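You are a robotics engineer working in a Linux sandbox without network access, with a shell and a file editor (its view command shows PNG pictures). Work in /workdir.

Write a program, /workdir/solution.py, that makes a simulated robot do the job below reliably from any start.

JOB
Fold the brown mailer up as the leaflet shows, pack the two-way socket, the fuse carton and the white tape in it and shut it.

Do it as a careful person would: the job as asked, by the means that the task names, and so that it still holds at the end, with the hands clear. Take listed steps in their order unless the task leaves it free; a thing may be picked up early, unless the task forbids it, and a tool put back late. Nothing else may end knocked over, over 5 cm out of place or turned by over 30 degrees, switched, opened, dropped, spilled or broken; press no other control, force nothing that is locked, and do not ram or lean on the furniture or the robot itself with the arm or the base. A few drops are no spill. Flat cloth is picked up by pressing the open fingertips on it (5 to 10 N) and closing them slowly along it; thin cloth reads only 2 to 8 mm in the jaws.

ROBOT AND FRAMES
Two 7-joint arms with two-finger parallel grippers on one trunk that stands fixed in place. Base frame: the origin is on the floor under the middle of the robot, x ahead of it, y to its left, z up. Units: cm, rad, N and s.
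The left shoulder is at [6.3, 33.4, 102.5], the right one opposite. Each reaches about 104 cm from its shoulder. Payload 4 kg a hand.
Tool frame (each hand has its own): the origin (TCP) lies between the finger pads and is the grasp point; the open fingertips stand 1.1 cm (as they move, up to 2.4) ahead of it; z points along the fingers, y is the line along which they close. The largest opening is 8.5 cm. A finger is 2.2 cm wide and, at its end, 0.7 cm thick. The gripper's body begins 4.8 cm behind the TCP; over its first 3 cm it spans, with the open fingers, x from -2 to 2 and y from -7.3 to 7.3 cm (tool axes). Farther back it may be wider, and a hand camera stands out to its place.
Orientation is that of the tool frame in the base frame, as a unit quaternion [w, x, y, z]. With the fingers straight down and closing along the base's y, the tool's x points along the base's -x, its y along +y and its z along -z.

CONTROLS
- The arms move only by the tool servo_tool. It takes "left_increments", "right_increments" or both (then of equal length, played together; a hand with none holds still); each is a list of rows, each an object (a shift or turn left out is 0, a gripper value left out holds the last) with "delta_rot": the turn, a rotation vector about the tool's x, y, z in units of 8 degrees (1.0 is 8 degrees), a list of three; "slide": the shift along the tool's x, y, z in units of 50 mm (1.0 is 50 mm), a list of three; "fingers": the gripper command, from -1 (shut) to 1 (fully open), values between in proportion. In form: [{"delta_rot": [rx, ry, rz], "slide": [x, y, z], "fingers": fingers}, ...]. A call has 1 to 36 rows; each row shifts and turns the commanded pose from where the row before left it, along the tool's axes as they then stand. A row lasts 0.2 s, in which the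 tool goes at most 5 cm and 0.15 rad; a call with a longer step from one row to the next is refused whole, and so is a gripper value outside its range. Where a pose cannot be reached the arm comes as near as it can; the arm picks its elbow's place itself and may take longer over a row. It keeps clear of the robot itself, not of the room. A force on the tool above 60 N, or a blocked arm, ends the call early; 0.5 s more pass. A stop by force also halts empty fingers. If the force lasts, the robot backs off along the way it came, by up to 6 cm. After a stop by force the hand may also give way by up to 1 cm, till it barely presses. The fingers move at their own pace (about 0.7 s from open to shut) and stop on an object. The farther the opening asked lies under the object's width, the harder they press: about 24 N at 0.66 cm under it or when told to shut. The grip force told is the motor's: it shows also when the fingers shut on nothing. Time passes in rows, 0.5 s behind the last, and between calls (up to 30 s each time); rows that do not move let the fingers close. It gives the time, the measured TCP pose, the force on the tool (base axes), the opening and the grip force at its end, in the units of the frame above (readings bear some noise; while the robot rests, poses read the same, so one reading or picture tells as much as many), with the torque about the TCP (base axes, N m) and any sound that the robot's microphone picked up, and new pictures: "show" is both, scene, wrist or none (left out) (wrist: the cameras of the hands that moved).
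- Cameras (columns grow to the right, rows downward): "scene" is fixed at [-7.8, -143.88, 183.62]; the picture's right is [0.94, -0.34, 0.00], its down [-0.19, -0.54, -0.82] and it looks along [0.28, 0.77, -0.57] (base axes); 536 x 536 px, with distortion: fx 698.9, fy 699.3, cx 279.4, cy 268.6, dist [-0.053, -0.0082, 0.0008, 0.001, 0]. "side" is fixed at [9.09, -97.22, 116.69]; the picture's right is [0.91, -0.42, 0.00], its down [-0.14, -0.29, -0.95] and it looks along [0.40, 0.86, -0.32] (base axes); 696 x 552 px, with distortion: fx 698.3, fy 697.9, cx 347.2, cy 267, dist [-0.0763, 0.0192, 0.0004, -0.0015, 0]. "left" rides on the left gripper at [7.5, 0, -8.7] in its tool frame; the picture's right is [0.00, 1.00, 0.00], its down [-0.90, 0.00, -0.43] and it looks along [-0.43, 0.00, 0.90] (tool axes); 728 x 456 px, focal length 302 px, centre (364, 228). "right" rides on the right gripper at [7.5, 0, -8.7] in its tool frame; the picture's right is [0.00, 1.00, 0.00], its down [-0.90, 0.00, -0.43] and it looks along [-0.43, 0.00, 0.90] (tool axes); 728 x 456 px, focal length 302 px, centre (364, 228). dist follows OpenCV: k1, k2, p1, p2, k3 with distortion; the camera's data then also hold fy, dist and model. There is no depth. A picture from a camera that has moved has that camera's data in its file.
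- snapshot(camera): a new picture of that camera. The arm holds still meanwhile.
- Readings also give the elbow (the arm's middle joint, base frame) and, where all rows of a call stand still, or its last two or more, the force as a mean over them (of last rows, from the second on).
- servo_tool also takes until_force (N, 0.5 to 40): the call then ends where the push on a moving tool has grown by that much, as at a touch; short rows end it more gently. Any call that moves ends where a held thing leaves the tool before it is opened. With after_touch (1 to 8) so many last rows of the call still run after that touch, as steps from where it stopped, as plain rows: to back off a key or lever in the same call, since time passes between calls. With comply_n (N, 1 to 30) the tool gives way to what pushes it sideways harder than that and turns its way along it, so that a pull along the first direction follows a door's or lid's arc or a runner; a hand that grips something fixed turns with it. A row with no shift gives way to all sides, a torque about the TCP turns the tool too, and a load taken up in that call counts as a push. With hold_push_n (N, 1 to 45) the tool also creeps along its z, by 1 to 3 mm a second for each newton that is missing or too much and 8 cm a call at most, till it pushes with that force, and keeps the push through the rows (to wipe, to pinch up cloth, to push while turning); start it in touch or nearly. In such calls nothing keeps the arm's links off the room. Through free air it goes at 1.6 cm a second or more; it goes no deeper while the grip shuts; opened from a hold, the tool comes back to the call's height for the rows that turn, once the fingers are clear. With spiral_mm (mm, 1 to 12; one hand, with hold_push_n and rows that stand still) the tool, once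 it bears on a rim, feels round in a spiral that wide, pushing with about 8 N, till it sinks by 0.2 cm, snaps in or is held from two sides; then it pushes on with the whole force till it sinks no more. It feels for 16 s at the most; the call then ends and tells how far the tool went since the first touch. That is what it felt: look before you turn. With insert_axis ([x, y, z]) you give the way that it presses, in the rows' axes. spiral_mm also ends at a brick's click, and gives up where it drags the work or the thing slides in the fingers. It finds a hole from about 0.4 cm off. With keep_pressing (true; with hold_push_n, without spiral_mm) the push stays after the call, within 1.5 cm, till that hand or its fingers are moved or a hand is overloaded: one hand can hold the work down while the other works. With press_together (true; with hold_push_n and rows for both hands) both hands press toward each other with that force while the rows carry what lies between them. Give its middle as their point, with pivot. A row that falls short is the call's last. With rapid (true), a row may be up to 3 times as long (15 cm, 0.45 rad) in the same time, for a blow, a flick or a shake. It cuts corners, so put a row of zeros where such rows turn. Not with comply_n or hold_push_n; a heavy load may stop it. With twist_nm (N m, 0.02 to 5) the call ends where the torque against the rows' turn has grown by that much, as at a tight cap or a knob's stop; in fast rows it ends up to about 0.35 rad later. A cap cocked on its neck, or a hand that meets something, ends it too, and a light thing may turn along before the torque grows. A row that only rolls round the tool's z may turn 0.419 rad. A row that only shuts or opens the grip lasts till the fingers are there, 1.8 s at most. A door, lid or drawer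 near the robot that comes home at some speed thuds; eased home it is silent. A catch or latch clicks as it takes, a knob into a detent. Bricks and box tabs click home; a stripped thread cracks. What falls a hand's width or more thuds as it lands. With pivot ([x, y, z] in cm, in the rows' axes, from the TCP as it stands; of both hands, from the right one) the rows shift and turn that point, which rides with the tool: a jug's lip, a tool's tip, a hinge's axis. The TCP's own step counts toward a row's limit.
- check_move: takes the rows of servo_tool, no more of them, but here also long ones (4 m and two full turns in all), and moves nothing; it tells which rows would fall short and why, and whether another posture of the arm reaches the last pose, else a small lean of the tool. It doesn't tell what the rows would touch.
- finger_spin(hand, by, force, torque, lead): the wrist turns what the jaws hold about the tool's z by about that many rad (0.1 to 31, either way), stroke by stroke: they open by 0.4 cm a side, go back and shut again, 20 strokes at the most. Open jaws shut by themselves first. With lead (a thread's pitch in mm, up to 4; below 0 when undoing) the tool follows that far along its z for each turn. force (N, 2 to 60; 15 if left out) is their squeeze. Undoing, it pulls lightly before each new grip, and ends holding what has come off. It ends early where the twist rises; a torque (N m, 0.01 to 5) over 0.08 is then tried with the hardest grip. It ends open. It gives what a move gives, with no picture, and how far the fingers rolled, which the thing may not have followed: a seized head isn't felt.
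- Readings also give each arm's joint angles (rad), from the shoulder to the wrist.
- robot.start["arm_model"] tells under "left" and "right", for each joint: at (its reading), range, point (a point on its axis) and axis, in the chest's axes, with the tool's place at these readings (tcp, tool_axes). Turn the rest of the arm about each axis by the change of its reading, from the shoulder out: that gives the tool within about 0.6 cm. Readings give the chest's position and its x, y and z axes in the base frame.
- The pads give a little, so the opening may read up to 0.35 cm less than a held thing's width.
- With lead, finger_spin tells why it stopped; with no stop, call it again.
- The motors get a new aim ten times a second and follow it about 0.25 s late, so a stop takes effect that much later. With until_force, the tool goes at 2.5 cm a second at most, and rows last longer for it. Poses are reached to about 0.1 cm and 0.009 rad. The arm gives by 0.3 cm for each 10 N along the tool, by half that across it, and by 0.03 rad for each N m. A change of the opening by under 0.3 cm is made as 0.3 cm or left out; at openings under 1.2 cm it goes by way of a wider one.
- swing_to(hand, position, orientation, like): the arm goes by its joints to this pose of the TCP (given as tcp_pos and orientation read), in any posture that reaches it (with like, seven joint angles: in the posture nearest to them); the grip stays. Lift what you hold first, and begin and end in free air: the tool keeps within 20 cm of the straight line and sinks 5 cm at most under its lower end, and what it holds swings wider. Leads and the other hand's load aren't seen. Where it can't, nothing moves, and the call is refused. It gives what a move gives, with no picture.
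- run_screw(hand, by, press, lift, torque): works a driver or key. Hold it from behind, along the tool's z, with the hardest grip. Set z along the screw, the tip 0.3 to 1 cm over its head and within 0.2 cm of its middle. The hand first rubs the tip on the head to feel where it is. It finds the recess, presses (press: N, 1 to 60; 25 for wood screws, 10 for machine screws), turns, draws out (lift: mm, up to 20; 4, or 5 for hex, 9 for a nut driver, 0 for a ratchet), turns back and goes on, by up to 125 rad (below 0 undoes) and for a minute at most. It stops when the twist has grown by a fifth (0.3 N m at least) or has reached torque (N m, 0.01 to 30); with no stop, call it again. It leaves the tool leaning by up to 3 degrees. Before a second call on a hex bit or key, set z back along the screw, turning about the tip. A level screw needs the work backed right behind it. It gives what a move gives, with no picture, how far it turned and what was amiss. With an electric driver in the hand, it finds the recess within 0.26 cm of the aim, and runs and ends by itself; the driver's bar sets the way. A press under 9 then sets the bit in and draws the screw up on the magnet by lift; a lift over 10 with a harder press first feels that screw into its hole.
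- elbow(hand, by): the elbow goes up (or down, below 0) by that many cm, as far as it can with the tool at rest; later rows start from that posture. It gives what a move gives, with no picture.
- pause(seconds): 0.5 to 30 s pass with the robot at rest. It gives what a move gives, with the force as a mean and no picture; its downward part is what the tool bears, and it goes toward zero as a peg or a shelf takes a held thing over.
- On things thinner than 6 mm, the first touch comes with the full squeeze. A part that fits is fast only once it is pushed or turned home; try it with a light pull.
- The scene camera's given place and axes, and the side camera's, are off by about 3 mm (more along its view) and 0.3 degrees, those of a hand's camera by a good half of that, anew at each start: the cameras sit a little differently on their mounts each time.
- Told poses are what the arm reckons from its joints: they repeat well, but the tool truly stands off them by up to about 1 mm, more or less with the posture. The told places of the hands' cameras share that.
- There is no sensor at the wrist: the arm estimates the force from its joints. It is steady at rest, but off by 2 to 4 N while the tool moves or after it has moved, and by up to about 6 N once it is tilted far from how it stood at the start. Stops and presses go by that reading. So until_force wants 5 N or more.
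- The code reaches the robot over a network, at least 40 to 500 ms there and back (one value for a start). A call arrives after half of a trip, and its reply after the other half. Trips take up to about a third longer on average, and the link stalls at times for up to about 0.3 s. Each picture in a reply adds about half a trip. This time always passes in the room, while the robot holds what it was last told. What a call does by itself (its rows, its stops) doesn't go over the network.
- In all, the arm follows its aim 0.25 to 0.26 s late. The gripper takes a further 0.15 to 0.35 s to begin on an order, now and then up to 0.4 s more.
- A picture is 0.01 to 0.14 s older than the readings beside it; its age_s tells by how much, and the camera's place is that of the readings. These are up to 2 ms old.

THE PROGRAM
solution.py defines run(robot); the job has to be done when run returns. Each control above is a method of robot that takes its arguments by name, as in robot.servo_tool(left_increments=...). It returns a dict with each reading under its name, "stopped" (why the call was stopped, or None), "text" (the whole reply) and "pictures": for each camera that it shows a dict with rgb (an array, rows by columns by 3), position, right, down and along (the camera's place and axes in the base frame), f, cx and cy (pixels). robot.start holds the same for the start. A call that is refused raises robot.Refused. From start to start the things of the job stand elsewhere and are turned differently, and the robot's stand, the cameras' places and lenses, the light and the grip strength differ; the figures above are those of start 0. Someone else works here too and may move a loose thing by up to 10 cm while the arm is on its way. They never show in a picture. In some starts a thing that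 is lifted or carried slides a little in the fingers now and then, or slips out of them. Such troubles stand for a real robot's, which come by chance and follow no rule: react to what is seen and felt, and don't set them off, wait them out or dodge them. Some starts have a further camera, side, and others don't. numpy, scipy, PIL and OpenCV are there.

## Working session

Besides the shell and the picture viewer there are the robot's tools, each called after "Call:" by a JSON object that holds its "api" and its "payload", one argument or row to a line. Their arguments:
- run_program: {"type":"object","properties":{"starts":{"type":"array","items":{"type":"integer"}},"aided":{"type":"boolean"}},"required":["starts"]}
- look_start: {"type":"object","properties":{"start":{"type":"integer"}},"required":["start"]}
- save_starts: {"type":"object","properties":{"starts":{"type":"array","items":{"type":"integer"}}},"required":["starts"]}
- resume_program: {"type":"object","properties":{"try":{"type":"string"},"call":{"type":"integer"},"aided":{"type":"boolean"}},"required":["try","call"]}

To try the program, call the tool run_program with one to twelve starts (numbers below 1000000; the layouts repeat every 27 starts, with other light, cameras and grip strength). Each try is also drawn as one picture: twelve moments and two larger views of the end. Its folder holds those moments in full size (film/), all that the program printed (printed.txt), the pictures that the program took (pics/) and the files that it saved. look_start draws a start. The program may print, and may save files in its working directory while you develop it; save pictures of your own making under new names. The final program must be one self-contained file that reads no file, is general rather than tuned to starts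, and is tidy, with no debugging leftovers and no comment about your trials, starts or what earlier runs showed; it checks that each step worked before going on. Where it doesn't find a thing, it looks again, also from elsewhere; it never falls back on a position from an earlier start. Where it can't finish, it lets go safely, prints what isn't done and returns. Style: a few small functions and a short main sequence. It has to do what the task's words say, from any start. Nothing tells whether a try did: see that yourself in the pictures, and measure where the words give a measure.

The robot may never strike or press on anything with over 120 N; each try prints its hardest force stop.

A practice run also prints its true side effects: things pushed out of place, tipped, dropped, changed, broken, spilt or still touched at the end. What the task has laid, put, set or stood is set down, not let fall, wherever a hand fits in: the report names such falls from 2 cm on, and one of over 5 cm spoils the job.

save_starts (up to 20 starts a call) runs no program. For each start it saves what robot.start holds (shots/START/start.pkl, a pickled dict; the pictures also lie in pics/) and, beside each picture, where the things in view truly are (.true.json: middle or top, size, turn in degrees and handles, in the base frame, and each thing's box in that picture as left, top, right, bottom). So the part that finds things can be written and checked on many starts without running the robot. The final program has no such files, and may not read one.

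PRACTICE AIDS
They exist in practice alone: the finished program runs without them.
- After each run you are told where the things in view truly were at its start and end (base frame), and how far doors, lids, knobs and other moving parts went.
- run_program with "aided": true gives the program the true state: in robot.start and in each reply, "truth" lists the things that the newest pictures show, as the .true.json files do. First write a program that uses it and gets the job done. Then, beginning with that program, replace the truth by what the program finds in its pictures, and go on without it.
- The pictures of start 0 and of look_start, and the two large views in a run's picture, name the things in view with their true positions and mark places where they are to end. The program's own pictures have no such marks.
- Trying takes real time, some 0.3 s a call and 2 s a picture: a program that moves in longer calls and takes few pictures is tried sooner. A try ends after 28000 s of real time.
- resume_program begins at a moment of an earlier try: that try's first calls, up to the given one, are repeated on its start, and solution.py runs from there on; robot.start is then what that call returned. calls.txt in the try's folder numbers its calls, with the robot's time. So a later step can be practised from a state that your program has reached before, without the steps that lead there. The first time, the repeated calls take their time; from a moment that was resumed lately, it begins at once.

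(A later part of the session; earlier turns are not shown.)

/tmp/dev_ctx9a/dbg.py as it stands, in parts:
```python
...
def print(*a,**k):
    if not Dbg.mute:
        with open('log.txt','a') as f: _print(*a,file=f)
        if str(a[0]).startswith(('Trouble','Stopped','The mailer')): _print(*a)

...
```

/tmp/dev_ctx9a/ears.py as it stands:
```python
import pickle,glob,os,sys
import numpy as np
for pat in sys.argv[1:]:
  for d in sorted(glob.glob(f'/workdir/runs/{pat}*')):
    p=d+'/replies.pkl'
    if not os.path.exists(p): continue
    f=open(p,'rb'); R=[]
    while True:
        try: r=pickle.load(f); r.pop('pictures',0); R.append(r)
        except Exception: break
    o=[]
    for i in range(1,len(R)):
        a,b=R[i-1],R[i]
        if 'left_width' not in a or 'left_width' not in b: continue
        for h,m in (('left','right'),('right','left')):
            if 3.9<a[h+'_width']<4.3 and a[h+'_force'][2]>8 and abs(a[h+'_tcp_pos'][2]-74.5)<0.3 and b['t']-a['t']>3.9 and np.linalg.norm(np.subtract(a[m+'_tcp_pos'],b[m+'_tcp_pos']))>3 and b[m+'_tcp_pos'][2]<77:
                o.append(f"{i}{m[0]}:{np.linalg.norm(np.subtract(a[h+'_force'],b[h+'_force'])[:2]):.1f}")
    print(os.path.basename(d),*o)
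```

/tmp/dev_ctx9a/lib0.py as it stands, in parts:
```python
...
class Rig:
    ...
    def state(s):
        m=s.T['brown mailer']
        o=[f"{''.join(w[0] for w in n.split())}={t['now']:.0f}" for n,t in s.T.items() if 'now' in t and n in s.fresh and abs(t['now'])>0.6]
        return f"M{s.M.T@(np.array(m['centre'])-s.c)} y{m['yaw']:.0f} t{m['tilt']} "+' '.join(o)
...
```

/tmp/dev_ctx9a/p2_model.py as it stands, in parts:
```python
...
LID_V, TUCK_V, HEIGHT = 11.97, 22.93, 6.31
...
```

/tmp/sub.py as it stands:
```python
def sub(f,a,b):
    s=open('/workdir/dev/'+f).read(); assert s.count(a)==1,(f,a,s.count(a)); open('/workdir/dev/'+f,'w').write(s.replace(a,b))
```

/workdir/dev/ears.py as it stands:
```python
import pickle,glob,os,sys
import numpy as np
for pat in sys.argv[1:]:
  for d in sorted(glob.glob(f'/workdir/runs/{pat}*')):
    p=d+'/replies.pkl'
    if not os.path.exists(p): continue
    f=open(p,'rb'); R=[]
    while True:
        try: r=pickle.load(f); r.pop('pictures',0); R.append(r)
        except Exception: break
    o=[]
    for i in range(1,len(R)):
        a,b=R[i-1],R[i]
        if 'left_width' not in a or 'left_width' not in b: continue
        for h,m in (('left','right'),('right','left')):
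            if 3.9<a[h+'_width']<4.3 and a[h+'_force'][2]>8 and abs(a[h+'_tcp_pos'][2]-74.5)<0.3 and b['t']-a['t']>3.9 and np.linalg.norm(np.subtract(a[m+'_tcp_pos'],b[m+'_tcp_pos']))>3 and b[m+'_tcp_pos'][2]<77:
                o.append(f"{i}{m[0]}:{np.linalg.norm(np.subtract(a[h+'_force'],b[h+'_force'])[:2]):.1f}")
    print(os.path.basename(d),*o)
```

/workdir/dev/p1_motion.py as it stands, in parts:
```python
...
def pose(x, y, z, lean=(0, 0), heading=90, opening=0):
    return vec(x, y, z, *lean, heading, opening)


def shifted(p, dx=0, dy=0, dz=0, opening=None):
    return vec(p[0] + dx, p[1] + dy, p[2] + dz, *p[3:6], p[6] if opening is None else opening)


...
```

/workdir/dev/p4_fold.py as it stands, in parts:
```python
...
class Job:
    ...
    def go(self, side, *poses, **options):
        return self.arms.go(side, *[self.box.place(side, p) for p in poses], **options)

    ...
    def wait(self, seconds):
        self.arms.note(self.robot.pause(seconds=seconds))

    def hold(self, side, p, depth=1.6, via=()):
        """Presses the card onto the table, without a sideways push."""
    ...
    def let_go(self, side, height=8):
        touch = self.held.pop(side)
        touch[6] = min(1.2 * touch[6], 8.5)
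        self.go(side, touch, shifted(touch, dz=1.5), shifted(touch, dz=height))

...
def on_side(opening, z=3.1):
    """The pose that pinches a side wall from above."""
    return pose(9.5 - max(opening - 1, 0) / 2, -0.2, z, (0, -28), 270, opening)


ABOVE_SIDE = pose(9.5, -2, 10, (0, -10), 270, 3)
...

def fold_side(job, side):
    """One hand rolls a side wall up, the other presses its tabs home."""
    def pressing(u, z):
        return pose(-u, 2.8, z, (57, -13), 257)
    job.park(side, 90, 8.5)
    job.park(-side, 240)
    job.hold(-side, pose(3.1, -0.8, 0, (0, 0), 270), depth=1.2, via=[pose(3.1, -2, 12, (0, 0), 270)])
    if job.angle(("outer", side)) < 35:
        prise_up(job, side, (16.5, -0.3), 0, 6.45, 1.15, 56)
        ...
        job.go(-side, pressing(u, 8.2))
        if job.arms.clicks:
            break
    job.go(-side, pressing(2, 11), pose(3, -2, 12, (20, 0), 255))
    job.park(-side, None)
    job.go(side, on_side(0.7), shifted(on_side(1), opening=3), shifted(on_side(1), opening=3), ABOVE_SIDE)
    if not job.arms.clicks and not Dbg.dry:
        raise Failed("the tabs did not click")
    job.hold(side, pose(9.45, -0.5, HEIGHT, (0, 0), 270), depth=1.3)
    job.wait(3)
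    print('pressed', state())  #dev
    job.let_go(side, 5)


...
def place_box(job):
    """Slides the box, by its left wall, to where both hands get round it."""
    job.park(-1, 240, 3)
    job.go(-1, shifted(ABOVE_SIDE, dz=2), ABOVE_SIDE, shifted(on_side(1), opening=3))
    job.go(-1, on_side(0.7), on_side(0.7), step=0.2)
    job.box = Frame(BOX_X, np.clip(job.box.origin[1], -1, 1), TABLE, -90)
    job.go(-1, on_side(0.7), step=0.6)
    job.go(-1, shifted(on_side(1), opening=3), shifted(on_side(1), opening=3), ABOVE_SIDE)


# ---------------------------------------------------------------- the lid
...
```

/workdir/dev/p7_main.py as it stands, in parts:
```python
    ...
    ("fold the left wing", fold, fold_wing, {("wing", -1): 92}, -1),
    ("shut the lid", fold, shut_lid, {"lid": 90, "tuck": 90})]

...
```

Call:
{"api": "run_program", "payload": {
  "starts": [36,12,15,17,18,20],
  "aided": true
}}

```text
start 36: the program ran to its end; ended at 1320 s after 502 calls; force stops 0; side effects: none; picture: runs/062_start36/film.png
truly, at the start (base frame, cm): brown mailer middle [50.7, 4.1, 72.1], turned -56.0 degrees; two-way socket middle [45.3, -21.3, 73.0], turned -160.0 degrees; brown mailer inside top [51.1, 4.3, 72.3], turned -56.0 degrees; fuse carton middle [55.9, -26.0, 72.9], turned 23.0 degrees; white tape middle [64.0, 32.7, 72.9], turned 168.0 degrees; brown mailer right inner wall middle [61.8, -12.5, 72.1], turned to 0.0 degrees (shut 90.0, open 0.0); brown mailer right wall top middle [59.9, -9.6, 72.1], turned to 0.0 degrees (shut 90.0, open 0.0); brown mailer right front ear middle [50.2, -10.7, 72.1], turned to -0.0 degrees (shut 90.0, open 0.0); brown mailer left back ear middle [51.3, 18.9, 72.1], turned to 0.0 degrees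 (shut 90.0, open 0.0); brown mailer left inner wall middle [39.7, 20.7, 72.1], turned to 0.0 degrees (shut 90.0, open 0.0); brown mailer left wall top middle [41.6, 17.8, 72.1], turned to 0.0 degrees (shut 90.0, open 0.0); brown mailer left lid wing middle [59.2, 23.0, 72.1], turned to 0.0 degrees (shut 90.0, open 0.0); brown mailer left outer wall middle [43.5, 14.9, 72.1], turned to -0.0 degrees (shut 90.0, open 0.0); brown mailer right outer wall middle [58.0, -6.7, 72.1], turned to -0.0 degrees (shut 90.0, open 0.0); brown mailer back wall middle [58.1, 9.0, 72.1], turned to -0.0 degrees (shut 90.0, open 0.0); brown mailer left front ear middle [36.9, 9.3, 72.1], turned to -0.0 degrees (shut 90.0, open 0.0)
truly, at the end (base frame, cm): brown mailer middle [53.1, -0.8, 72.1], turned -90.0 degrees; two-way socket middle [53.4, -6.6, 73.3], turned -1.0 degrees; brown mailer inside top [53.5, -0.8, 72.3], turned -90.0 degrees; fuse carton middle [53.4, 5.2, 73.2], turned -179.0 degrees; white tape middle [53.3, -0.7, 73.2], turned -8.0 degrees; brown mailer right wall top middle [53.1, -10.3, 78.5], turned to 88.1 degrees (shut 90.0, open 0.0); brown mailer left wall top middle [53.0, 8.7, 78.5], turned to 86.4 degrees (shut 90.0, open 0.0); brown mailer right outer wall middle [53.1, -10.7, 75.3], turned to 89.6 degrees (shut 90.0, open 0.0); brown mailer left outer wall middle [53.0, 9.1, 75.3], turned to 89.6 degrees (shut 90.0, open 0.0); brown mailer right front ear middle [49.9, -10.3, 75.2], turned to 89.5 degrees (shut 90.0, open 0.0); brown mailer left front ear middle [49.9, 8.7, 75.2], turned to 89.5 degrees (shut 90.0, open 0.0); brown mailer right lid wing middle [53.1, -9.4, 76.0], turned to 92.8 degrees (shut 90.0, open 0.0); brown mailer right inner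 wall middle [53.1, -9.9, 75.4], turned to 91.3 degrees (shut 90.0, open 0.0); brown mailer left lid wing middle [53.1, 7.8, 76.0], turned to 93.4 degrees (shut 90.0, open 0.0); brown mailer left inner wall middle [53.0, 8.3, 75.4], turned to 93.0 degrees (shut 90.0, open 0.0); brown mailer right back ear middle [56.1, -10.3, 75.1], turned to 89.5 degrees (shut 90.0, open 0.0)
truly, parts that move: brown mailer right inner wall turns from 90 (shut) to 0 (open) degrees: 0 at the start, 0 to 136.9 on the way, 91.3 at the end; brown mailer right wall top turns from 90 (shut) to 0 (open) degrees: 0 at the start, -0.6 to 90.1 on the way, 88.1 at the end; brown mailer right front ear turns from 90 (shut) to 0 (open) degrees: -0 at the start, -48.5 to 147.9 on the way, 89.5 at the end; brown mailer left back ear turns from 90 (shut) to 0 (open) degrees: 0 at the start, -47.7 to 146.5 on the way, 89.5 at the end; brown mailer left inner wall turns from 90 (shut) to 0 (open) degrees: 0 at the start, 0 to 141.3 on the way, 93 at the end; brown mailer left wall top turns from 90 (shut) to 0 (open) degrees: 0 at the start, -0.4 to 89.5 on the way, 86.4 at the end; brown mailer left lid wing turns from 90 (shut) to 0 (open) degrees: 0 at the start, -20.8 to 156.6 on the way, 93.4 at the end; brown mailer left outer wall turns from 90 (shut) to 0 (open) degrees: -0 at the start, -0 to 90.5 on the way, 89.6 at the end
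The mailer is folded, packed and shut.

start 12: the program ran to its end; ended at 1359 s after 486 calls; force stops 0; side effects: none; picture: runs/062_start12/film.png
truly, at the start (base frame, cm): brown mailer middle [47.9, -9.6, 72.1], turned -123.0 degrees; two-way socket middle [52.9, -41.3, 73.0], turned 98.0 degrees; brown mailer inside top [48.3, -9.9, 72.3], turned -123.0 degrees; fuse carton middle [42.6, -34.4, 72.9], turned 17.0 degrees; white tape middle [45.3, 17.0, 72.9], turned -13.0 degrees; brown mailer right lid wing middle [56.7, -28.3, 72.1], turned to 0.0 degrees (shut 90.0, open 0.0); brown mailer right back ear middle [48.8, -24.4, 72.1], turned to 0.0 degrees (shut 90.0, open 0.0); brown mailer right inner wall middle [37.2, -26.4, 72.1], turned to 0.0 degrees (shut 90.0, open 0.0); brown mailer right wall top middle [39.0, -23.5, 72.1], turned to 0.0 degrees (shut 90.0, open 0.0); brown mailer right outer wall middle [40.9, -20.6, 72.1], turned to -0.0 degrees (shut 90.0, open 0.0); brown mailer front wall middle [40.5, -4.9, 72.1], turned to 0.0 degrees (shut 90.0, open 0.0); brown mailer lid middle [62.6, -19.0, 72.1], turned to -0.0 degrees (shut 90.0, open 0.0); brown mailer left front ear middle [47.1, 5.1, 72.1], turned to -0.0 degrees (shut 90.0, open 0.0); brown mailer back wall middle [55.4, -14.4, 72.1], turned to -0.0 degrees (shut 90.0, open 0.0); brown mailer tuck flap middle [69.6, -23.5, 72.1], turned to -0.0 degrees (shut 90.0, open 0.0); brown mailer left outer wall middle [54.9, 1.3, 72.1], turned to -0.0 degrees (shut 90.0, open 0.0)
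truly, at the end (base frame, cm): brown mailer middle [53.1, -0.4, 72.1], turned -90.0 degrees; two-way socket middle [53.6, -6.2, 73.3], turned 0.0 degrees; brown mailer inside top [53.5, -0.4, 72.3], turned -90.0 degrees; fuse carton middle [53.6, 5.2, 73.2], turned -178.0 degrees; white tape middle [53.6, -0.3, 73.2], turned 173.0 degrees; brown mailer right wall top middle [53.1, -9.9, 78.5], turned to 86.3 degrees (shut 90.0, open 0.0); brown mailer left wall top middle [53.0, 9.1, 78.5], turned to 82.2 degrees (shut 90.0, open 0.0); brown mailer right outer wall middle [53.1, -10.2, 75.3], turned to 89.6 degrees (shut 90.0, open 0.0); brown mailer right front ear middle [49.9, -9.9, 75.2], turned to 89.5 degrees (shut 90.0, open 0.0); brown mailer left outer wall middle [53.0, 9.5, 75.3], turned to 89.6 degrees (shut 90.0, open 0.0); brown mailer right lid wing middle [53.1, -9.0, 76.1], turned to 93.3 degrees (shut 90.0, open 0.0); brown mailer left front ear middle [49.8, 9.1, 75.2], turned to 89.5 degrees (shut 90.0, open 0.0); brown mailer right inner wall middle [53.1, -9.5, 75.4], turned to 93.1 degrees (shut 90.0, open 0.0); brown mailer left lid wing middle [53.0, 8.1, 76.2], turned to 94.5 degrees (shut 90.0, open 0.0); brown mailer left inner wall middle [53.0, 8.7, 75.4], turned to 97.1 degrees (shut 90.0, open 0.0); brown mailer right back ear middle [56.2, -9.9, 75.1], turned to 89.5 degrees (shut 90.0, open 0.0)
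truly, parts that move: brown mailer right lid wing turns from 90 (shut) to 0 (open) degrees: 0 at the start, 0 to 159.5 on the way, 93.3 at the end; brown mailer right back ear turns from 90 (shut) to 0 (open) degrees: 0 at the start, -39.7 to 144.9 on the way, 89.5 at the end; brown mailer right inner wall turns from 90 (shut) to 0 (open) degrees: 0 at the start, 0 to 140.8 on the way, 93.1 at the end; brown mailer right wall top turns from 90 (shut) to 0 (open) degrees: 0 at the start, -0.6 to 88.4 on the way, 86.3 at the end; brown mailer right outer wall turns from 90 (shut) to 0 (open) degrees: -0 at the start, -0 to 90.5 on the way, 89.6 at the end; brown mailer front wall turns from 90 (shut) to 0 (open) degrees: 0 at the start, 0 to 150.4 on the way, 89.3 at the end; brown mailer lid turns from 90 (shut) to 0 (open) degrees: -0 at the start, -30.2 to 88.8 on the way, 88.7 at the end; brown mailer left front ear turns from 90 (shut) to 0 (open) degrees: -0 at the start, -42.1 to 146.9 on the way, 89.5 at the end
The mailer is folded, packed and shut.

start 15: the program ran to its end; ended at 1360 s after 501 calls; force stops 0; side effects: none; picture: runs/062_start15/film.png
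truly, at the start (base frame, cm): brown mailer middle [41.9, 7.4, 72.2], turned -107.0 degrees; two-way socket middle [50.0, -20.6, 73.0], turned -155.0 degrees; brown mailer inside top [42.3, 7.2, 72.3], turned -107.0 degrees; fuse carton middle [63.7, -20.3, 72.9], turned 155.0 degrees; white tape middle [63.8, 20.4, 72.9], turned -147.0 degrees; brown mailer right lid wing middle [55.3, -8.4, 72.2], turned to -0.0 degrees (shut 90.0, open 0.0); brown mailer left wall top middle [46.8, 23.1, 72.2], turned to -0.0 degrees (shut 90.0, open 0.0); brown mailer left inner wall middle [47.8, 26.4, 72.2], turned to -0.0 degrees (shut 90.0, open 0.0); brown mailer right back ear middle [46.6, -6.7, 72.2], turned to -0.0 degrees (shut 90.0, open 0.0); brown mailer left outer wall middle [45.7, 19.8, 72.2], turned to 0.0 degrees (shut 90.0, open 0.0); brown mailer left back ear middle [53.7, 16.3, 72.2], turned to -0.0 degrees (shut 90.0, open 0.0); brown mailer left front ear middle [37.1, 21.4, 72.2], turned to -0.0 degrees (shut 90.0, open 0.0); brown mailer right inner wall middle [36.0, -11.7, 72.2], turned to -0.0 degrees (shut 90.0, open 0.0); brown mailer tuck flap middle [66.5, -0.3, 72.1], turned to 0.0 degrees (shut 90.0, open 0.0); brown mailer right wall top middle [37.0, -8.4, 72.2], turned to -0.0 degrees (shut 90.0, open 0.0); brown mailer lid middle [58.5, 2.2, 72.2], turned to -0.0 degrees (shut 90.0, open 0.0)
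truly, at the end (base frame, cm): brown mailer middle [53.1, -0.4, 72.1], turned -90.0 degrees; two-way socket middle [53.3, -6.6, 73.3], turned 1.0 degrees; brown mailer inside top [53.5, -0.4, 72.3], turned -90.0 degrees; fuse carton middle [53.3, 5.4, 73.2], turned 2.0 degrees; white tape middle [53.5, -0.4, 73.2], turned 36.0 degrees; brown mailer right wall top middle [53.1, -9.9, 78.5], turned to 86.2 degrees (shut 90.0, open 0.0); brown mailer left wall top middle [53.1, 9.1, 78.5], turned to 85.4 degrees (shut 90.0, open 0.0); brown mailer right outer wall middle [53.1, -10.3, 75.3], turned to 89.6 degrees (shut 90.0, open 0.0); brown mailer right front ear middle [49.9, -9.9, 75.2], turned to 89.5 degrees (shut 90.0, open 0.0); brown mailer left outer wall middle [53.1, 9.4, 75.3], turned to 89.6 degrees (shut 90.0, open 0.0); brown mailer left front ear middle [49.9, 9.1, 75.2], turned to 89.5 degrees (shut 90.0, open 0.0); brown mailer right lid wing middle [53.1, -9.0, 76.1], turned to 93.0 degrees (shut 90.0, open 0.0); brown mailer right inner wall middle [53.1, -9.5, 75.4], turned to 93.1 degrees (shut 90.0, open 0.0); brown mailer left lid wing middle [53.1, 8.2, 76.1], turned to 92.8 degrees (shut 90.0, open 0.0); brown mailer left inner wall middle [53.1, 8.7, 75.4], turned to 93.9 degrees (shut 90.0, open 0.0); brown mailer right back ear middle [56.2, -9.9, 75.1], turned to 89.5 degrees (shut 90.0, open 0.0)
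truly, parts that move: brown mailer right lid wing turns from 90 (shut) to 0 (open) degrees: -0 at the start, -0 to 158 on the way, 93 at the end; brown mailer left wall top turns from 90 (shut) to 0 (open) degrees: -0 at the start, -0 to 89.1 on the way, 85.4 at the end; brown mailer left inner wall turns from 90 (shut) to 0 (open) degrees: -0 at the start, -0 to 139.4 on the way, 93.9 at the end; brown mailer right back ear turns from 90 (shut) to 0 (open) degrees: -0 at the start, -43.2 to 144.4 on the way, 89.5 at the end; brown mailer left outer wall turns from 90 (shut) to 0 (open) degrees: 0 at the start, 0 to 90.5 on the way, 89.6 at the end; brown mailer left back ear turns from 90 (shut) to 0 (open) degrees: -0 at the start, -43.2 to 143.3 on the way, 89.5 at the end; brown mailer left front ear turns from 90 (shut) to 0 (open) degrees: -0 at the start, -43.6 to 149.7 on the way, 89.5 at the end; brown mailer right inner wall turns from 90 (shut) to 0 (open) degrees: -0 at the start, -0 to 139 on the way, 93.1 at the end
The mailer is folded, packed and shut.

start 17: the program ran to its end; ended at 1586 s after 533 calls; force stops 0; side effects: none; picture: runs/062_start17/film.png
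truly, at the start (base frame, cm): brown mailer middle [48.2, -1.8, 72.1], turned -118.0 degrees; two-way socket middle [47.2, -25.2, 73.0], turned 45.0 degrees; brown mailer inside top [48.6, -2.0, 72.3], turned -118.0 degrees; fuse carton middle [55.7, -37.8, 72.9], turned -173.0 degrees; white tape middle [70.2, 15.9, 72.9], turned 44.0 degrees; brown mailer left outer wall middle [54.4, 9.7, 72.1], turned to -0.0 degrees (shut 90.0, open 0.0); brown mailer left wall top middle [56.1, 12.7, 72.1], turned to 0.0 degrees (shut 90.0, open 0.0); brown mailer left inner wall middle [57.7, 15.7, 72.1], turned to 0.0 degrees (shut 90.0, open 0.0); brown mailer left front ear middle [46.3, 12.9, 72.1], turned to -0.0 degrees (shut 90.0, open 0.0); brown mailer left back ear middle [61.6, 4.6, 72.1], turned to 0.0 degrees (shut 90.0, open 0.0); brown mailer front wall middle [40.5, 2.4, 72.1], turned to 0.0 degrees (shut 90.0, open 0.0); brown mailer back wall middle [56.0, -6.0, 72.1], turned to -0.0 degrees (shut 90.0, open 0.0); brown mailer left lid wing middle [68.9, -0.4, 72.1], turned to 0.0 degrees (shut 90.0, open 0.0); brown mailer right lid wing middle [58.3, -19.8, 72.1], turned to 0.0 degrees (shut 90.0, open 0.0); brown mailer right back ear middle [50.1, -16.4, 72.1], turned to 0.0 degrees (shut 90.0, open 0.0); brown mailer lid middle [63.6, -10.1, 72.1], turned to -0.0 degrees (shut 90.0, open 0.0)
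truly, at the end (base frame, cm): brown mailer middle [53.1, -0.5, 72.1], turned -90.0 degrees; two-way socket middle [54.1, -6.4, 73.3], turned 180.0 degrees; brown mailer inside top [53.5, -0.5, 72.3], turned -90.0 degrees; fuse carton middle [53.7, 5.5, 73.2], turned -180.0 degrees; white tape middle [53.8, -0.5, 73.2], turned -139.0 degrees; brown mailer right wall top middle [53.1, -10.0, 78.5], turned to 86.4 degrees (shut 90.0, open 0.0); brown mailer left wall top middle [53.1, 9.0, 78.5], turned to 85.4 degrees (shut 90.0, open 0.0); brown mailer right outer wall middle [53.1, -10.3, 75.3], turned to 89.6 degrees (shut 90.0, open 0.0); brown mailer right front ear middle [49.9, -10.0, 75.2], turned to 89.5 degrees (shut 90.0, open 0.0); brown mailer right lid wing middle [53.1, -9.0, 76.0], turned to 93.8 degrees (shut 90.0, open 0.0); brown mailer left outer wall middle [53.1, 9.4, 75.3], turned to 89.6 degrees (shut 90.0, open 0.0); brown mailer right inner wall middle [53.1, -9.6, 75.4], turned to 92.9 degrees (shut 90.0, open 0.0); brown mailer left front ear middle [49.9, 9.0, 75.2], turned to 89.5 degrees (shut 90.0, open 0.0); brown mailer left lid wing middle [53.1, 8.1, 76.0], turned to 93.5 degrees (shut 90.0, open 0.0); brown mailer left inner wall middle [53.1, 8.7, 75.4], turned to 93.9 degrees (shut 90.0, open 0.0); brown mailer right back ear middle [56.2, -10.0, 75.1], turned to 89.5 degrees (shut 90.0, open 0.0)
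truly, parts that move: brown mailer left outer wall turns from 90 (shut) to 0 (open) degrees: -0 at the start, -0 to 90.5 on the way, 89.6 at the end; brown mailer left wall top turns from 90 (shut) to 0 (open) degrees: 0 at the start, -0.1 to 88.3 on the way, 85.4 at the end; brown mailer left inner wall turns from 90 (shut) to 0 (open) degrees: 0 at the start, 0 to 139.7 on the way, 93.9 at the end; brown mailer left front ear turns from 90 (shut) to 0 (open) degrees: -0 at the start, -46.5 to 147.9 on the way, 89.5 at the end; brown mailer left back ear turns from 90 (shut) to 0 (open) degrees: 0 at the start, -41.2 to 146.7 on the way, 89.5 at the end; brown mailer front wall turns from 90 (shut) to 0 (open) degrees: 0 at the start, 0 to 151.5 on the way, 89.2 at the end; brown mailer back wall turns from 90 (shut) to 0 (open) degrees: -0 at the start, -0 to 151.3 on the way, 91.1 at the end; brown mailer left lid wing turns from 90 (shut) to 0 (open) degrees: 0 at the start, -21.3 to 156.7 on the way, 93.5 at the end
The mailer is folded, packed and shut.

start 18: the program ran to its end; ended at 1408 s after 499 calls; force stops 0; side effects: none; picture: runs/062_start18/film.png
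truly, at the start (base frame, cm): brown mailer middle [38.9, 3.4, 72.1], turned -110.0 degrees; two-way socket middle [36.8, -29.3, 73.0], turned -37.0 degrees; brown mailer inside top [39.3, 3.3, 72.3], turned -110.0 degrees; fuse carton middle [59.6, -25.0, 72.9], turned -52.0 degrees; white tape middle [61.7, 23.5, 72.9], turned -32.0 degrees; brown mailer left inner wall middle [45.9, 22.1, 72.1], turned to 0.0 degrees (shut 90.0, open 0.0); brown mailer left wall top middle [44.7, 18.9, 72.1], turned to 0.0 degrees (shut 90.0, open 0.0); brown mailer left back ear middle [51.2, 11.7, 72.1], turned to 0.0 degrees (shut 90.0, open 0.0); brown mailer left outer wall middle [43.5, 15.6, 72.1], turned to -0.0 degrees (shut 90.0, open 0.0); brown mailer right lid wing middle [51.5, -13.0, 72.1], turned to 0.0 degrees (shut 90.0, open 0.0); brown mailer left lid wing middle [59.2, 7.7, 72.1], turned to 0.0 degrees (shut 90.0, open 0.0); brown mailer left front ear middle [35.0, 17.7, 72.1], turned to -0.0 degrees (shut 90.0, open 0.0); brown mailer tuck flap middle [63.0, -5.5, 72.1], turned to -0.0 degrees (shut 90.0, open 0.0); brown mailer right back ear middle [42.9, -10.8, 72.1], turned to 0.0 degrees (shut 90.0, open 0.0); brown mailer back wall middle [47.2, 0.4, 72.1], turned to -0.0 degrees (shut 90.0, open 0.0); brown mailer lid middle [55.3, -2.7, 72.1], turned to -0.0 degrees (shut 90.0, open 0.0)
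truly, at the end (base frame, cm): brown mailer middle [53.0, -0.3, 72.1], turned -90.0 degrees; two-way socket middle [53.6, -6.0, 73.3], turned -180.0 degrees; brown mailer inside top [53.4, -0.3, 72.3], turned -90.0 degrees; fuse carton middle [53.4, 5.5, 73.2], turned -179.0 degrees; white tape middle [53.4, -0.3, 73.2], turned 144.0 degrees; brown mailer right wall top middle [53.1, -9.8, 78.5], turned to 88.4 degrees (shut 90.0, open 0.0); brown mailer left wall top middle [53.0, 9.3, 78.5], turned to 87.9 degrees (shut 90.0, open 0.0); brown mailer right outer wall middle [53.1, -10.1, 75.3], turned to 89.6 degrees (shut 90.0, open 0.0); brown mailer right front ear middle [49.9, -9.8, 75.2], turned to 89.5 degrees (shut 90.0, open 0.0); brown mailer left outer wall middle [53.0, 9.6, 75.3], turned to 89.6 degrees (shut 90.0, open 0.0); brown mailer left front ear middle [49.8, 9.2, 75.2], turned to 89.5 degrees (shut 90.0, open 0.0); brown mailer right lid wing middle [53.1, -8.8, 76.0], turned to 93.0 degrees (shut 90.0, open 0.0); brown mailer right inner wall middle [53.1, -9.4, 75.4], turned to 91.0 degrees (shut 90.0, open 0.0); brown mailer left lid wing middle [53.0, 8.3, 76.0], turned to 93.9 degrees (shut 90.0, open 0.0); brown mailer left inner wall middle [53.0, 8.9, 75.4], turned to 91.5 degrees (shut 90.0, open 0.0); brown mailer right back ear middle [56.1, -9.8, 75.1], turned to 89.5 degrees (shut 90.0, open 0.0)
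truly, parts that move: brown mailer left inner wall turns from 90 (shut) to 0 (open) degrees: 0 at the start, 0 to 140.5 on the way, 91.5 at the end; brown mailer left wall top turns from 90 (shut) to 0 (open) degrees: 0 at the start, -0.1 to 91.3 on the way, 87.9 at the end; brown mailer left back ear turns from 90 (shut) to 0 (open) degrees: 0 at the start, -46.1 to 145.2 on the way, 89.5 at the end; brown mailer left outer wall turns from 90 (shut) to 0 (open) degrees: -0 at the start, -0 to 90.6 on the way, 89.6 at the end; brown mailer right lid wing turns from 90 (shut) to 0 (open) degrees: 0 at the start, 0 to 160.9 on the way, 93 at the end; brown mailer left lid wing turns from 90 (shut) to 0 (open) degrees: 0 at the start, -21.3 to 157.6 on the way, 93.9 at the end; brown mailer left front ear turns from 90 (shut) to 0 (open) degrees: -0 at the start, -44.5 to 148.7 on the way, 89.5 at the end; brown mailer tuck flap turns from 90 (shut) to 0 (open) degrees: -0 at the start, -0.2 to 120.6 on the way, 89.8 at the end
The mailer is folded, packed and shut.

start 20: the program ran to its end; ended at 1330 s after 499 calls; force stops 0; side effects: none; picture: runs/062_start20/film.png
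truly, at the start (base frame, cm): brown mailer middle [49.0, 1.6, 72.2], turned -64.0 degrees; two-way socket middle [75.2, -24.4, 73.0], turned 80.0 degrees; brown mailer inside top [49.4, 1.8, 72.3], turned -64.0 degrees; fuse carton middle [42.1, -22.7, 72.9], turned 7.0 degrees; white tape middle [72.5, 25.7, 72.9], turned -62.0 degrees; brown mailer left back ear middle [51.6, 16.2, 72.2], turned to -0.0 degrees (shut 90.0, open 0.0); brown mailer left wall top middle [41.8, 16.4, 72.2], turned to -0.0 degrees (shut 90.0, open 0.0); brown mailer left inner wall middle [40.3, 19.5, 72.2], turned to -0.0 degrees (shut 90.0, open 0.0); brown mailer left lid wing middle [59.9, 19.1, 72.2], turned to -0.0 degrees (shut 90.0, open 0.0); brown mailer left outer wall middle [43.3, 13.3, 72.2], turned to 0.0 degrees (shut 90.0, open 0.0); brown mailer right front ear middle [46.5, -13.0, 72.2], turned to -0.0 degrees (shut 90.0, open 0.0); brown mailer right inner wall middle [57.7, -16.3, 72.2], turned to -0.0 degrees (shut 90.0, open 0.0); brown mailer right wall top middle [56.2, -13.2, 72.2], turned to -0.0 degrees (shut 90.0, open 0.0); brown mailer back wall middle [57.0, 5.4, 72.2], turned to 0.0 degrees (shut 90.0, open 0.0); brown mailer right outer wall middle [54.7, -10.1, 72.2], turned to 0.0 degrees (shut 90.0, open 0.0); brown mailer left front ear middle [36.0, 8.6, 72.2], turned to -0.0 degrees (shut 90.0, open 0.0)
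truly, at the end (base frame, cm): brown mailer middle [53.1, -0.1, 72.1], turned -90.0 degrees; two-way socket middle [53.5, -6.1, 73.3], turned 180.0 degrees; brown mailer inside top [53.5, -0.1, 72.3], turned -90.0 degrees; fuse carton middle [53.4, 5.8, 73.2], turned -180.0 degrees; white tape middle [53.4, -0.2, 73.2], turned 113.0 degrees; brown mailer right wall top middle [53.1, -9.6, 78.5], turned to 87.1 degrees (shut 90.0, open 0.0); brown mailer left wall top middle [53.0, 9.4, 78.5], turned to 86.1 degrees (shut 90.0, open 0.0); brown mailer right outer wall middle [53.1, -10.0, 75.3], turned to 89.6 degrees (shut 90.0, open 0.0); brown mailer left outer wall middle [53.0, 9.7, 75.3], turned to 89.6 degrees (shut 90.0, open 0.0); brown mailer right front ear middle [49.9, -9.6, 75.2], turned to 89.5 degrees (shut 90.0, open 0.0); brown mailer left front ear middle [49.8, 9.4, 75.2], turned to 89.5 degrees (shut 90.0, open 0.0); brown mailer right lid wing middle [53.1, -8.7, 76.1], turned to 92.1 degrees (shut 90.0, open 0.0); brown mailer right inner wall middle [53.1, -9.3, 75.4], turned to 92.2 degrees (shut 90.0, open 0.0); brown mailer left lid wing middle [53.1, 8.4, 76.1], turned to 95.5 degrees (shut 90.0, open 0.0); brown mailer left inner wall middle [53.0, 9.0, 75.4], turned to 93.3 degrees (shut 90.0, open 0.0); brown mailer right back ear middle [56.2, -9.6, 75.1], turned to 89.5 degrees (shut 90.0, open 0.0)
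truly, parts that move: brown mailer left back ear turns from 90 (shut) to 0 (open) degrees: -0 at the start, -41 to 145.4 on the way, 89.5 at the end; brown mailer left wall top turns from 90 (shut) to 0 (open) degrees: -0 at the start, -0 to 89.1 on the way, 86.1 at the end; brown mailer left inner wall turns from 90 (shut) to 0 (open) degrees: -0 at the start, -0 to 137.2 on the way, 93.3 at the end; brown mailer left lid wing turns from 90 (shut) to 0 (open) degrees: -0 at the start, -20.1 to 160 on the way, 95.5 at the end; brown mailer left outer wall turns from 90 (shut) to 0 (open) degrees: 0 at the start, 0 to 90.5 on the way, 89.6 at the end; brown mailer right front ear turns from 90 (shut) to 0 (open) degrees: -0 at the start, -43.7 to 148.8 on the way, 89.5 at the end; brown mailer right inner wall turns from 90 (shut) to 0 (open) degrees: -0 at the start, -0 to 138.1 on the way, 92.2 at the end; brown mailer right wall top turns from 90 (shut) to 0 (open) degrees: -0 at the start, -0.6 to 89 on the way, 87.1 at the end
The mailer is folded, packed and shut.
```

```bash
cd /workdir; dev/lg 062 | grep -v "pick .* True\|look_for\|slide_blank\|in hand\|as much as" | cut -c1-150; python3 dev/ears.py 062; grep -h "^pressed" runs/062*/log.txt | grep -oE "[lr](wt|iw)=[0-9]+" | tr '\n' ' '
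```

```text
== 062_start12
pinch 1.08
pinch 1.4
The mailer is folded, packed and shut.
== 062_start15
pinch 1.39
pinch 1.19
The mailer is folded, packed and shut.
== 062_start17
pinch 1.63
pinch 1.56
  !! ['stopped in row 5 (right hand): the held thing left the tool; 
#353 put_in False
  !! ['stopped in row 36 (right hand): the held thing left the tool; 
#378 put_in False
The mailer is folded, packed and shut.
== 062_start18
pinch 1.15
pinch 1.12
#406 LOOK BAD lid:10 tuck:32 0.74 fit  e(0.10,-0.10,0.0) box  e(0.00,0.00,0.0)
The mailer is folded, packed and shut.
== 062_start20
pinch 1.68
pinch 1.73
The mailer is folded, packed and shut.
== 062_start36
pinch 1.24
pinch 1.2
The mailer is folded, packed and shut.
062_start12 162r:0.5 167r:0.3 188l:0.3 193l:0.1
062_start15 176r:0.4 181r:0.1 202l:0.2 207l:0.1
062_start17 162r:0.2 167r:0.2 188l:0.3
062_start18 154r:0.1 159r:0.2 180l:0.4 185l:0.1
062_start20 176r:0.4 181r:0.2 202l:0.4 207l:0.2
062_start36 176r:0.6 181r:0.1 203l:0.4 208l:0.2
riw=92 rwt=88 liw=95 lwt=86 rwt=87 riw=92 rwt=89 liw=91 lwt=89 rwt=87 riw=92 rwt=88 liw=92 lwt=88 riw=90 rwt=91 liw=89 lwt=91 rwt=89 riw=91 rwt=89 liw=91 lwt=89 rwt=88 riw=90 rwt=90 liw=91 lwt=90 rwt=89 
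```

View /workdir/runs/062_start12/film.png

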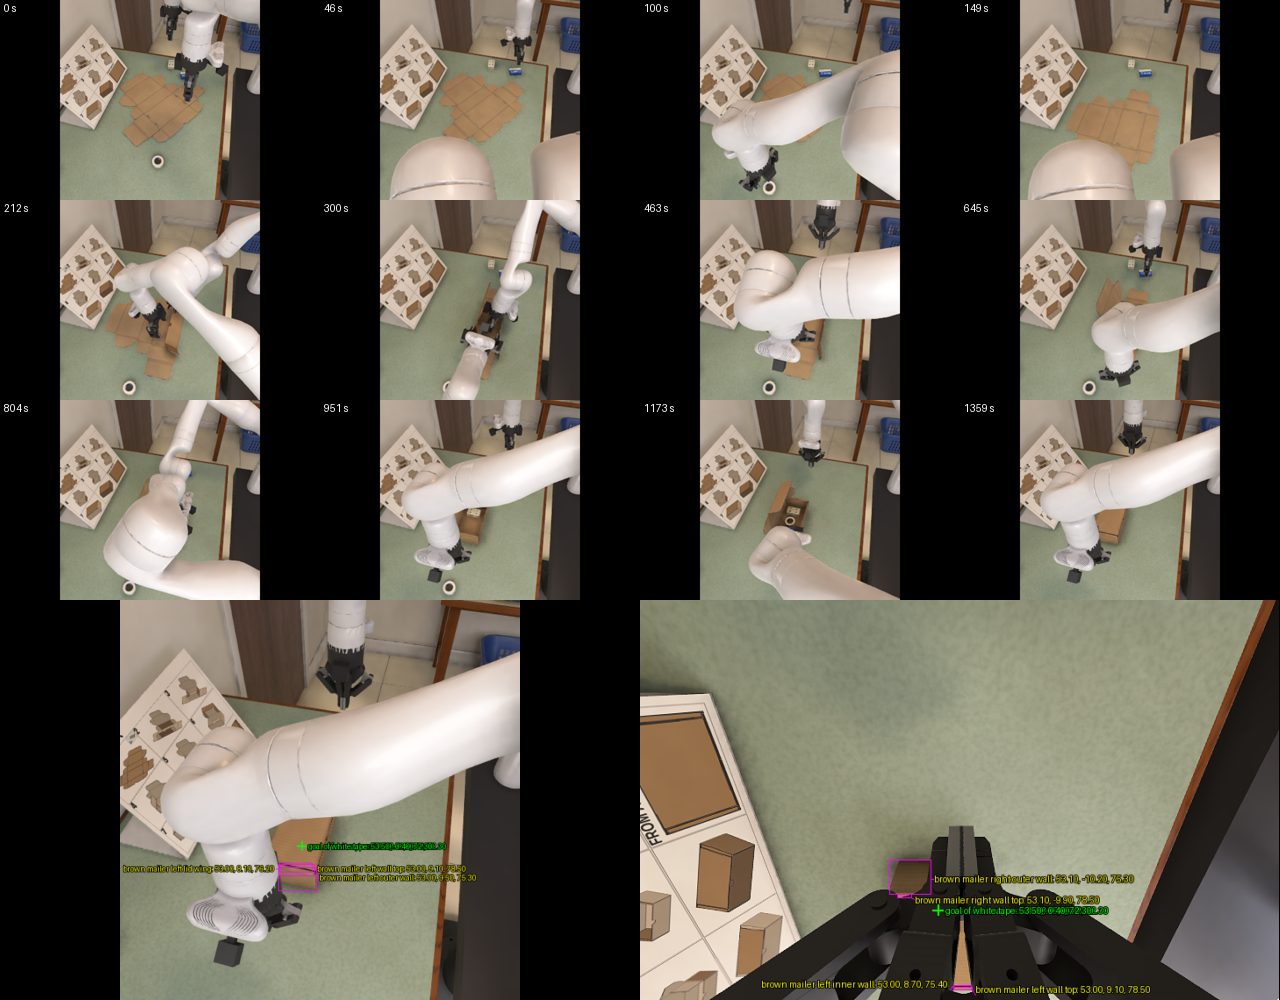

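```bash
cd /workdir; for s in 12 17 36; do grep -E "LOOK|pressed|pinch" runs/062_start$s/log.txt | awk '{o=$1" "$2; for(i=1;i<=NF;i++) if($i~/^[lr](wt|iw)=/) o=o" "$i; print o}' | tail -12 | tr '\n' '|'; echo; done; grep -B1 -A8 "put_in False" runs/062_start17/log.txt | cut -c1-160; grep -A1 "LOOK BAD" runs/062_start18/log.txt
```

```text
pinch 1.08 riw=125 rwt=51|pressed M(-0.3,0.1) riw=92 rwt=88|#270 LOOK riw=92 rwt=87|pinch 1.4 liw=130 lwt=40 riw=92 rwt=87|pressed M(0.5,0.2) liw=95 lwt=86 rwt=87|#310 LOOK liw=95 lwt=84 riw=92 rwt=87|#324 LOOK liw=96 lwt=83 riw=92 rwt=87|#393 LOOK liw=96 lwt=83 riw=92 rwt=87|#414 LOOK liw=96 lwt=83 riw=92 rwt=87|#435 LOOK liw=97 lwt=82 riw=93 rwt=86|#456 LOOK liw=97 lwt=82 riw=93 rwt=86|#486 LOOK liw=97 lwt=82 riw=93 rwt=86|
pinch 1.63 riw=131 rwt=37|pressed M(-0.4,0.4) riw=92 rwt=88|#270 LOOK riw=92 rwt=87|pinch 1.56 liw=130 lwt=40 riw=92 rwt=87|pressed M(0.4,-0.1) liw=92 lwt=88|#310 LOOK liw=92 lwt=87 riw=92 rwt=87|#324 LOOK liw=93 lwt=86 riw=92 rwt=87|#439 LOOK liw=93 lwt=86 riw=92 rwt=87|#460 LOOK liw=94 lwt=86 riw=92 rwt=87|#481 LOOK liw=94 lwt=86 riw=93 rwt=87|#502 LOOK liw=94 lwt=86 riw=93 rwt=86|#533 LOOK liw=94 lwt=85 riw=93 rwt=86|
pinch 1.24 riw=128 rwt=46|pressed M(-0.3,0.2) riw=90 rwt=90|#285 LOOK riw=90 rwt=89|pinch 1.2 liw=127 lwt=48 riw=90 rwt=89|pressed M(0.4,0.2) liw=91 lwt=90 rwt=89|#325 LOOK liw=91 lwt=88 riw=90 rwt=89|#339 LOOK liw=92 lwt=87 riw=90 rwt=89|#408 LOOK liw=92 lwt=87 riw=91 rwt=89|#429 LOOK liw=92 lwt=87 riw=91 rwt=89|#450 LOOK liw=93 lwt=87 riw=91 rwt=88|#471 LOOK liw=93 lwt=86 riw=91 rwt=88|#502 LOOK liw=93 lwt=86 riw=91 rwt=88|
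  !! ['stopped in row 5 (right hand): the held thing left the tool; the commanded pose is now the measured one']
#353 put_in False
#367 look_for fuse carton [37.69 -1.3 ] 188 e(0.00,-0.20,0.0)
#375 pick right fuse carton True w=4.00
in hand fuse carton 0.30 [-0.23 -0.04 -0.26]
  !! ['stopped in row 36 (right hand): the held thing left the tool; the commanded pose is now the measured one']
#378 put_in False
#391 look_for fuse carton [ -2.41 -11.1 ] -2 e(0.20,-0.50,-2.0)
#399 pick left fuse carton True w=4.00
in hand fuse carton 0.40 [ 0.1  -0.05 -0.45]
#406 put_in True
#412 look_for fuse carton [-5.65  0.25] 182 e(-0.05,0.24,1.0)
#420 pick left white tape True w=4.61
in hand white tape 0.10 [ 0.13 -0.01 -0.18]
#427 put_in True
#406 LOOK BAD lid:10 tuck:32 0.74 fit  e(0.10,-0.10,0.0) box  e(0.00,0.00,0.0) M(0.0,-0.0) y0 lbe=90 lfe=90 liw=91 lwing=-3 low=90 lwt=88 rfe=90 riw=90 row=90 rwt=89
#427 LOOK ok lid:1 tuck:61 0.76 fit  e(0.05,0.00,0.0) box  e(0.00,0.10,0.0) M(0.1,-0.0) y0 lfe=90 liw=91 lwing=-3 low=90 lwt=88 rbe=90 rfe=90 riw=90 row=90 rwt=89
```

```bash
cd /workdir; cat > /tmp/e.py <<'E'
import sys; sys.path.insert(0,'/tmp')
from sub import sub
sub('p4_fold.py','''    job.hold(side, pose(9.45, -0.5, HEIGHT, (0, 0), 270), depth=1.3)
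    job.wait(3)
    print('pressed', state())  #dev
    job.let_go(side, 5)
''','''    press_top(job, side)
''')
sub('p4_fold.py','''def fold_side(job, side):''','''def press_top(job, side):
    job.hold(side, pose(9.25, -0.5, HEIGHT, (0, 0), 270), depth=1.3)
    job.wait(5)
    print('pressed', state())  #dev
    job.let_go(side, 5)


def fold_side(job, side):''')
sub('p4_fold.py','''    job.go(-1, on_side(0.7), step=0.6)
    job.go(-1, shifted(on_side(1), opening=3), shifted(on_side(1), opening=3), ABOVE_SIDE)
''','''    job.go(-1, on_side(0.7), step=0.6)
    job.go(-1, shifted(on_side(1), opening=3), shifted(on_side(1), opening=3), ABOVE_SIDE)
    press_top(job, -1)
''')
sub('p7_main.py','''{"lid": 90, "tuck": 90})]''','''{"lid": 90, "tuck": 90}),
    ("draw the hands back", stand_by)]''')
E
python3 /tmp/e.py; dev/all
```

```text
(no output)
```

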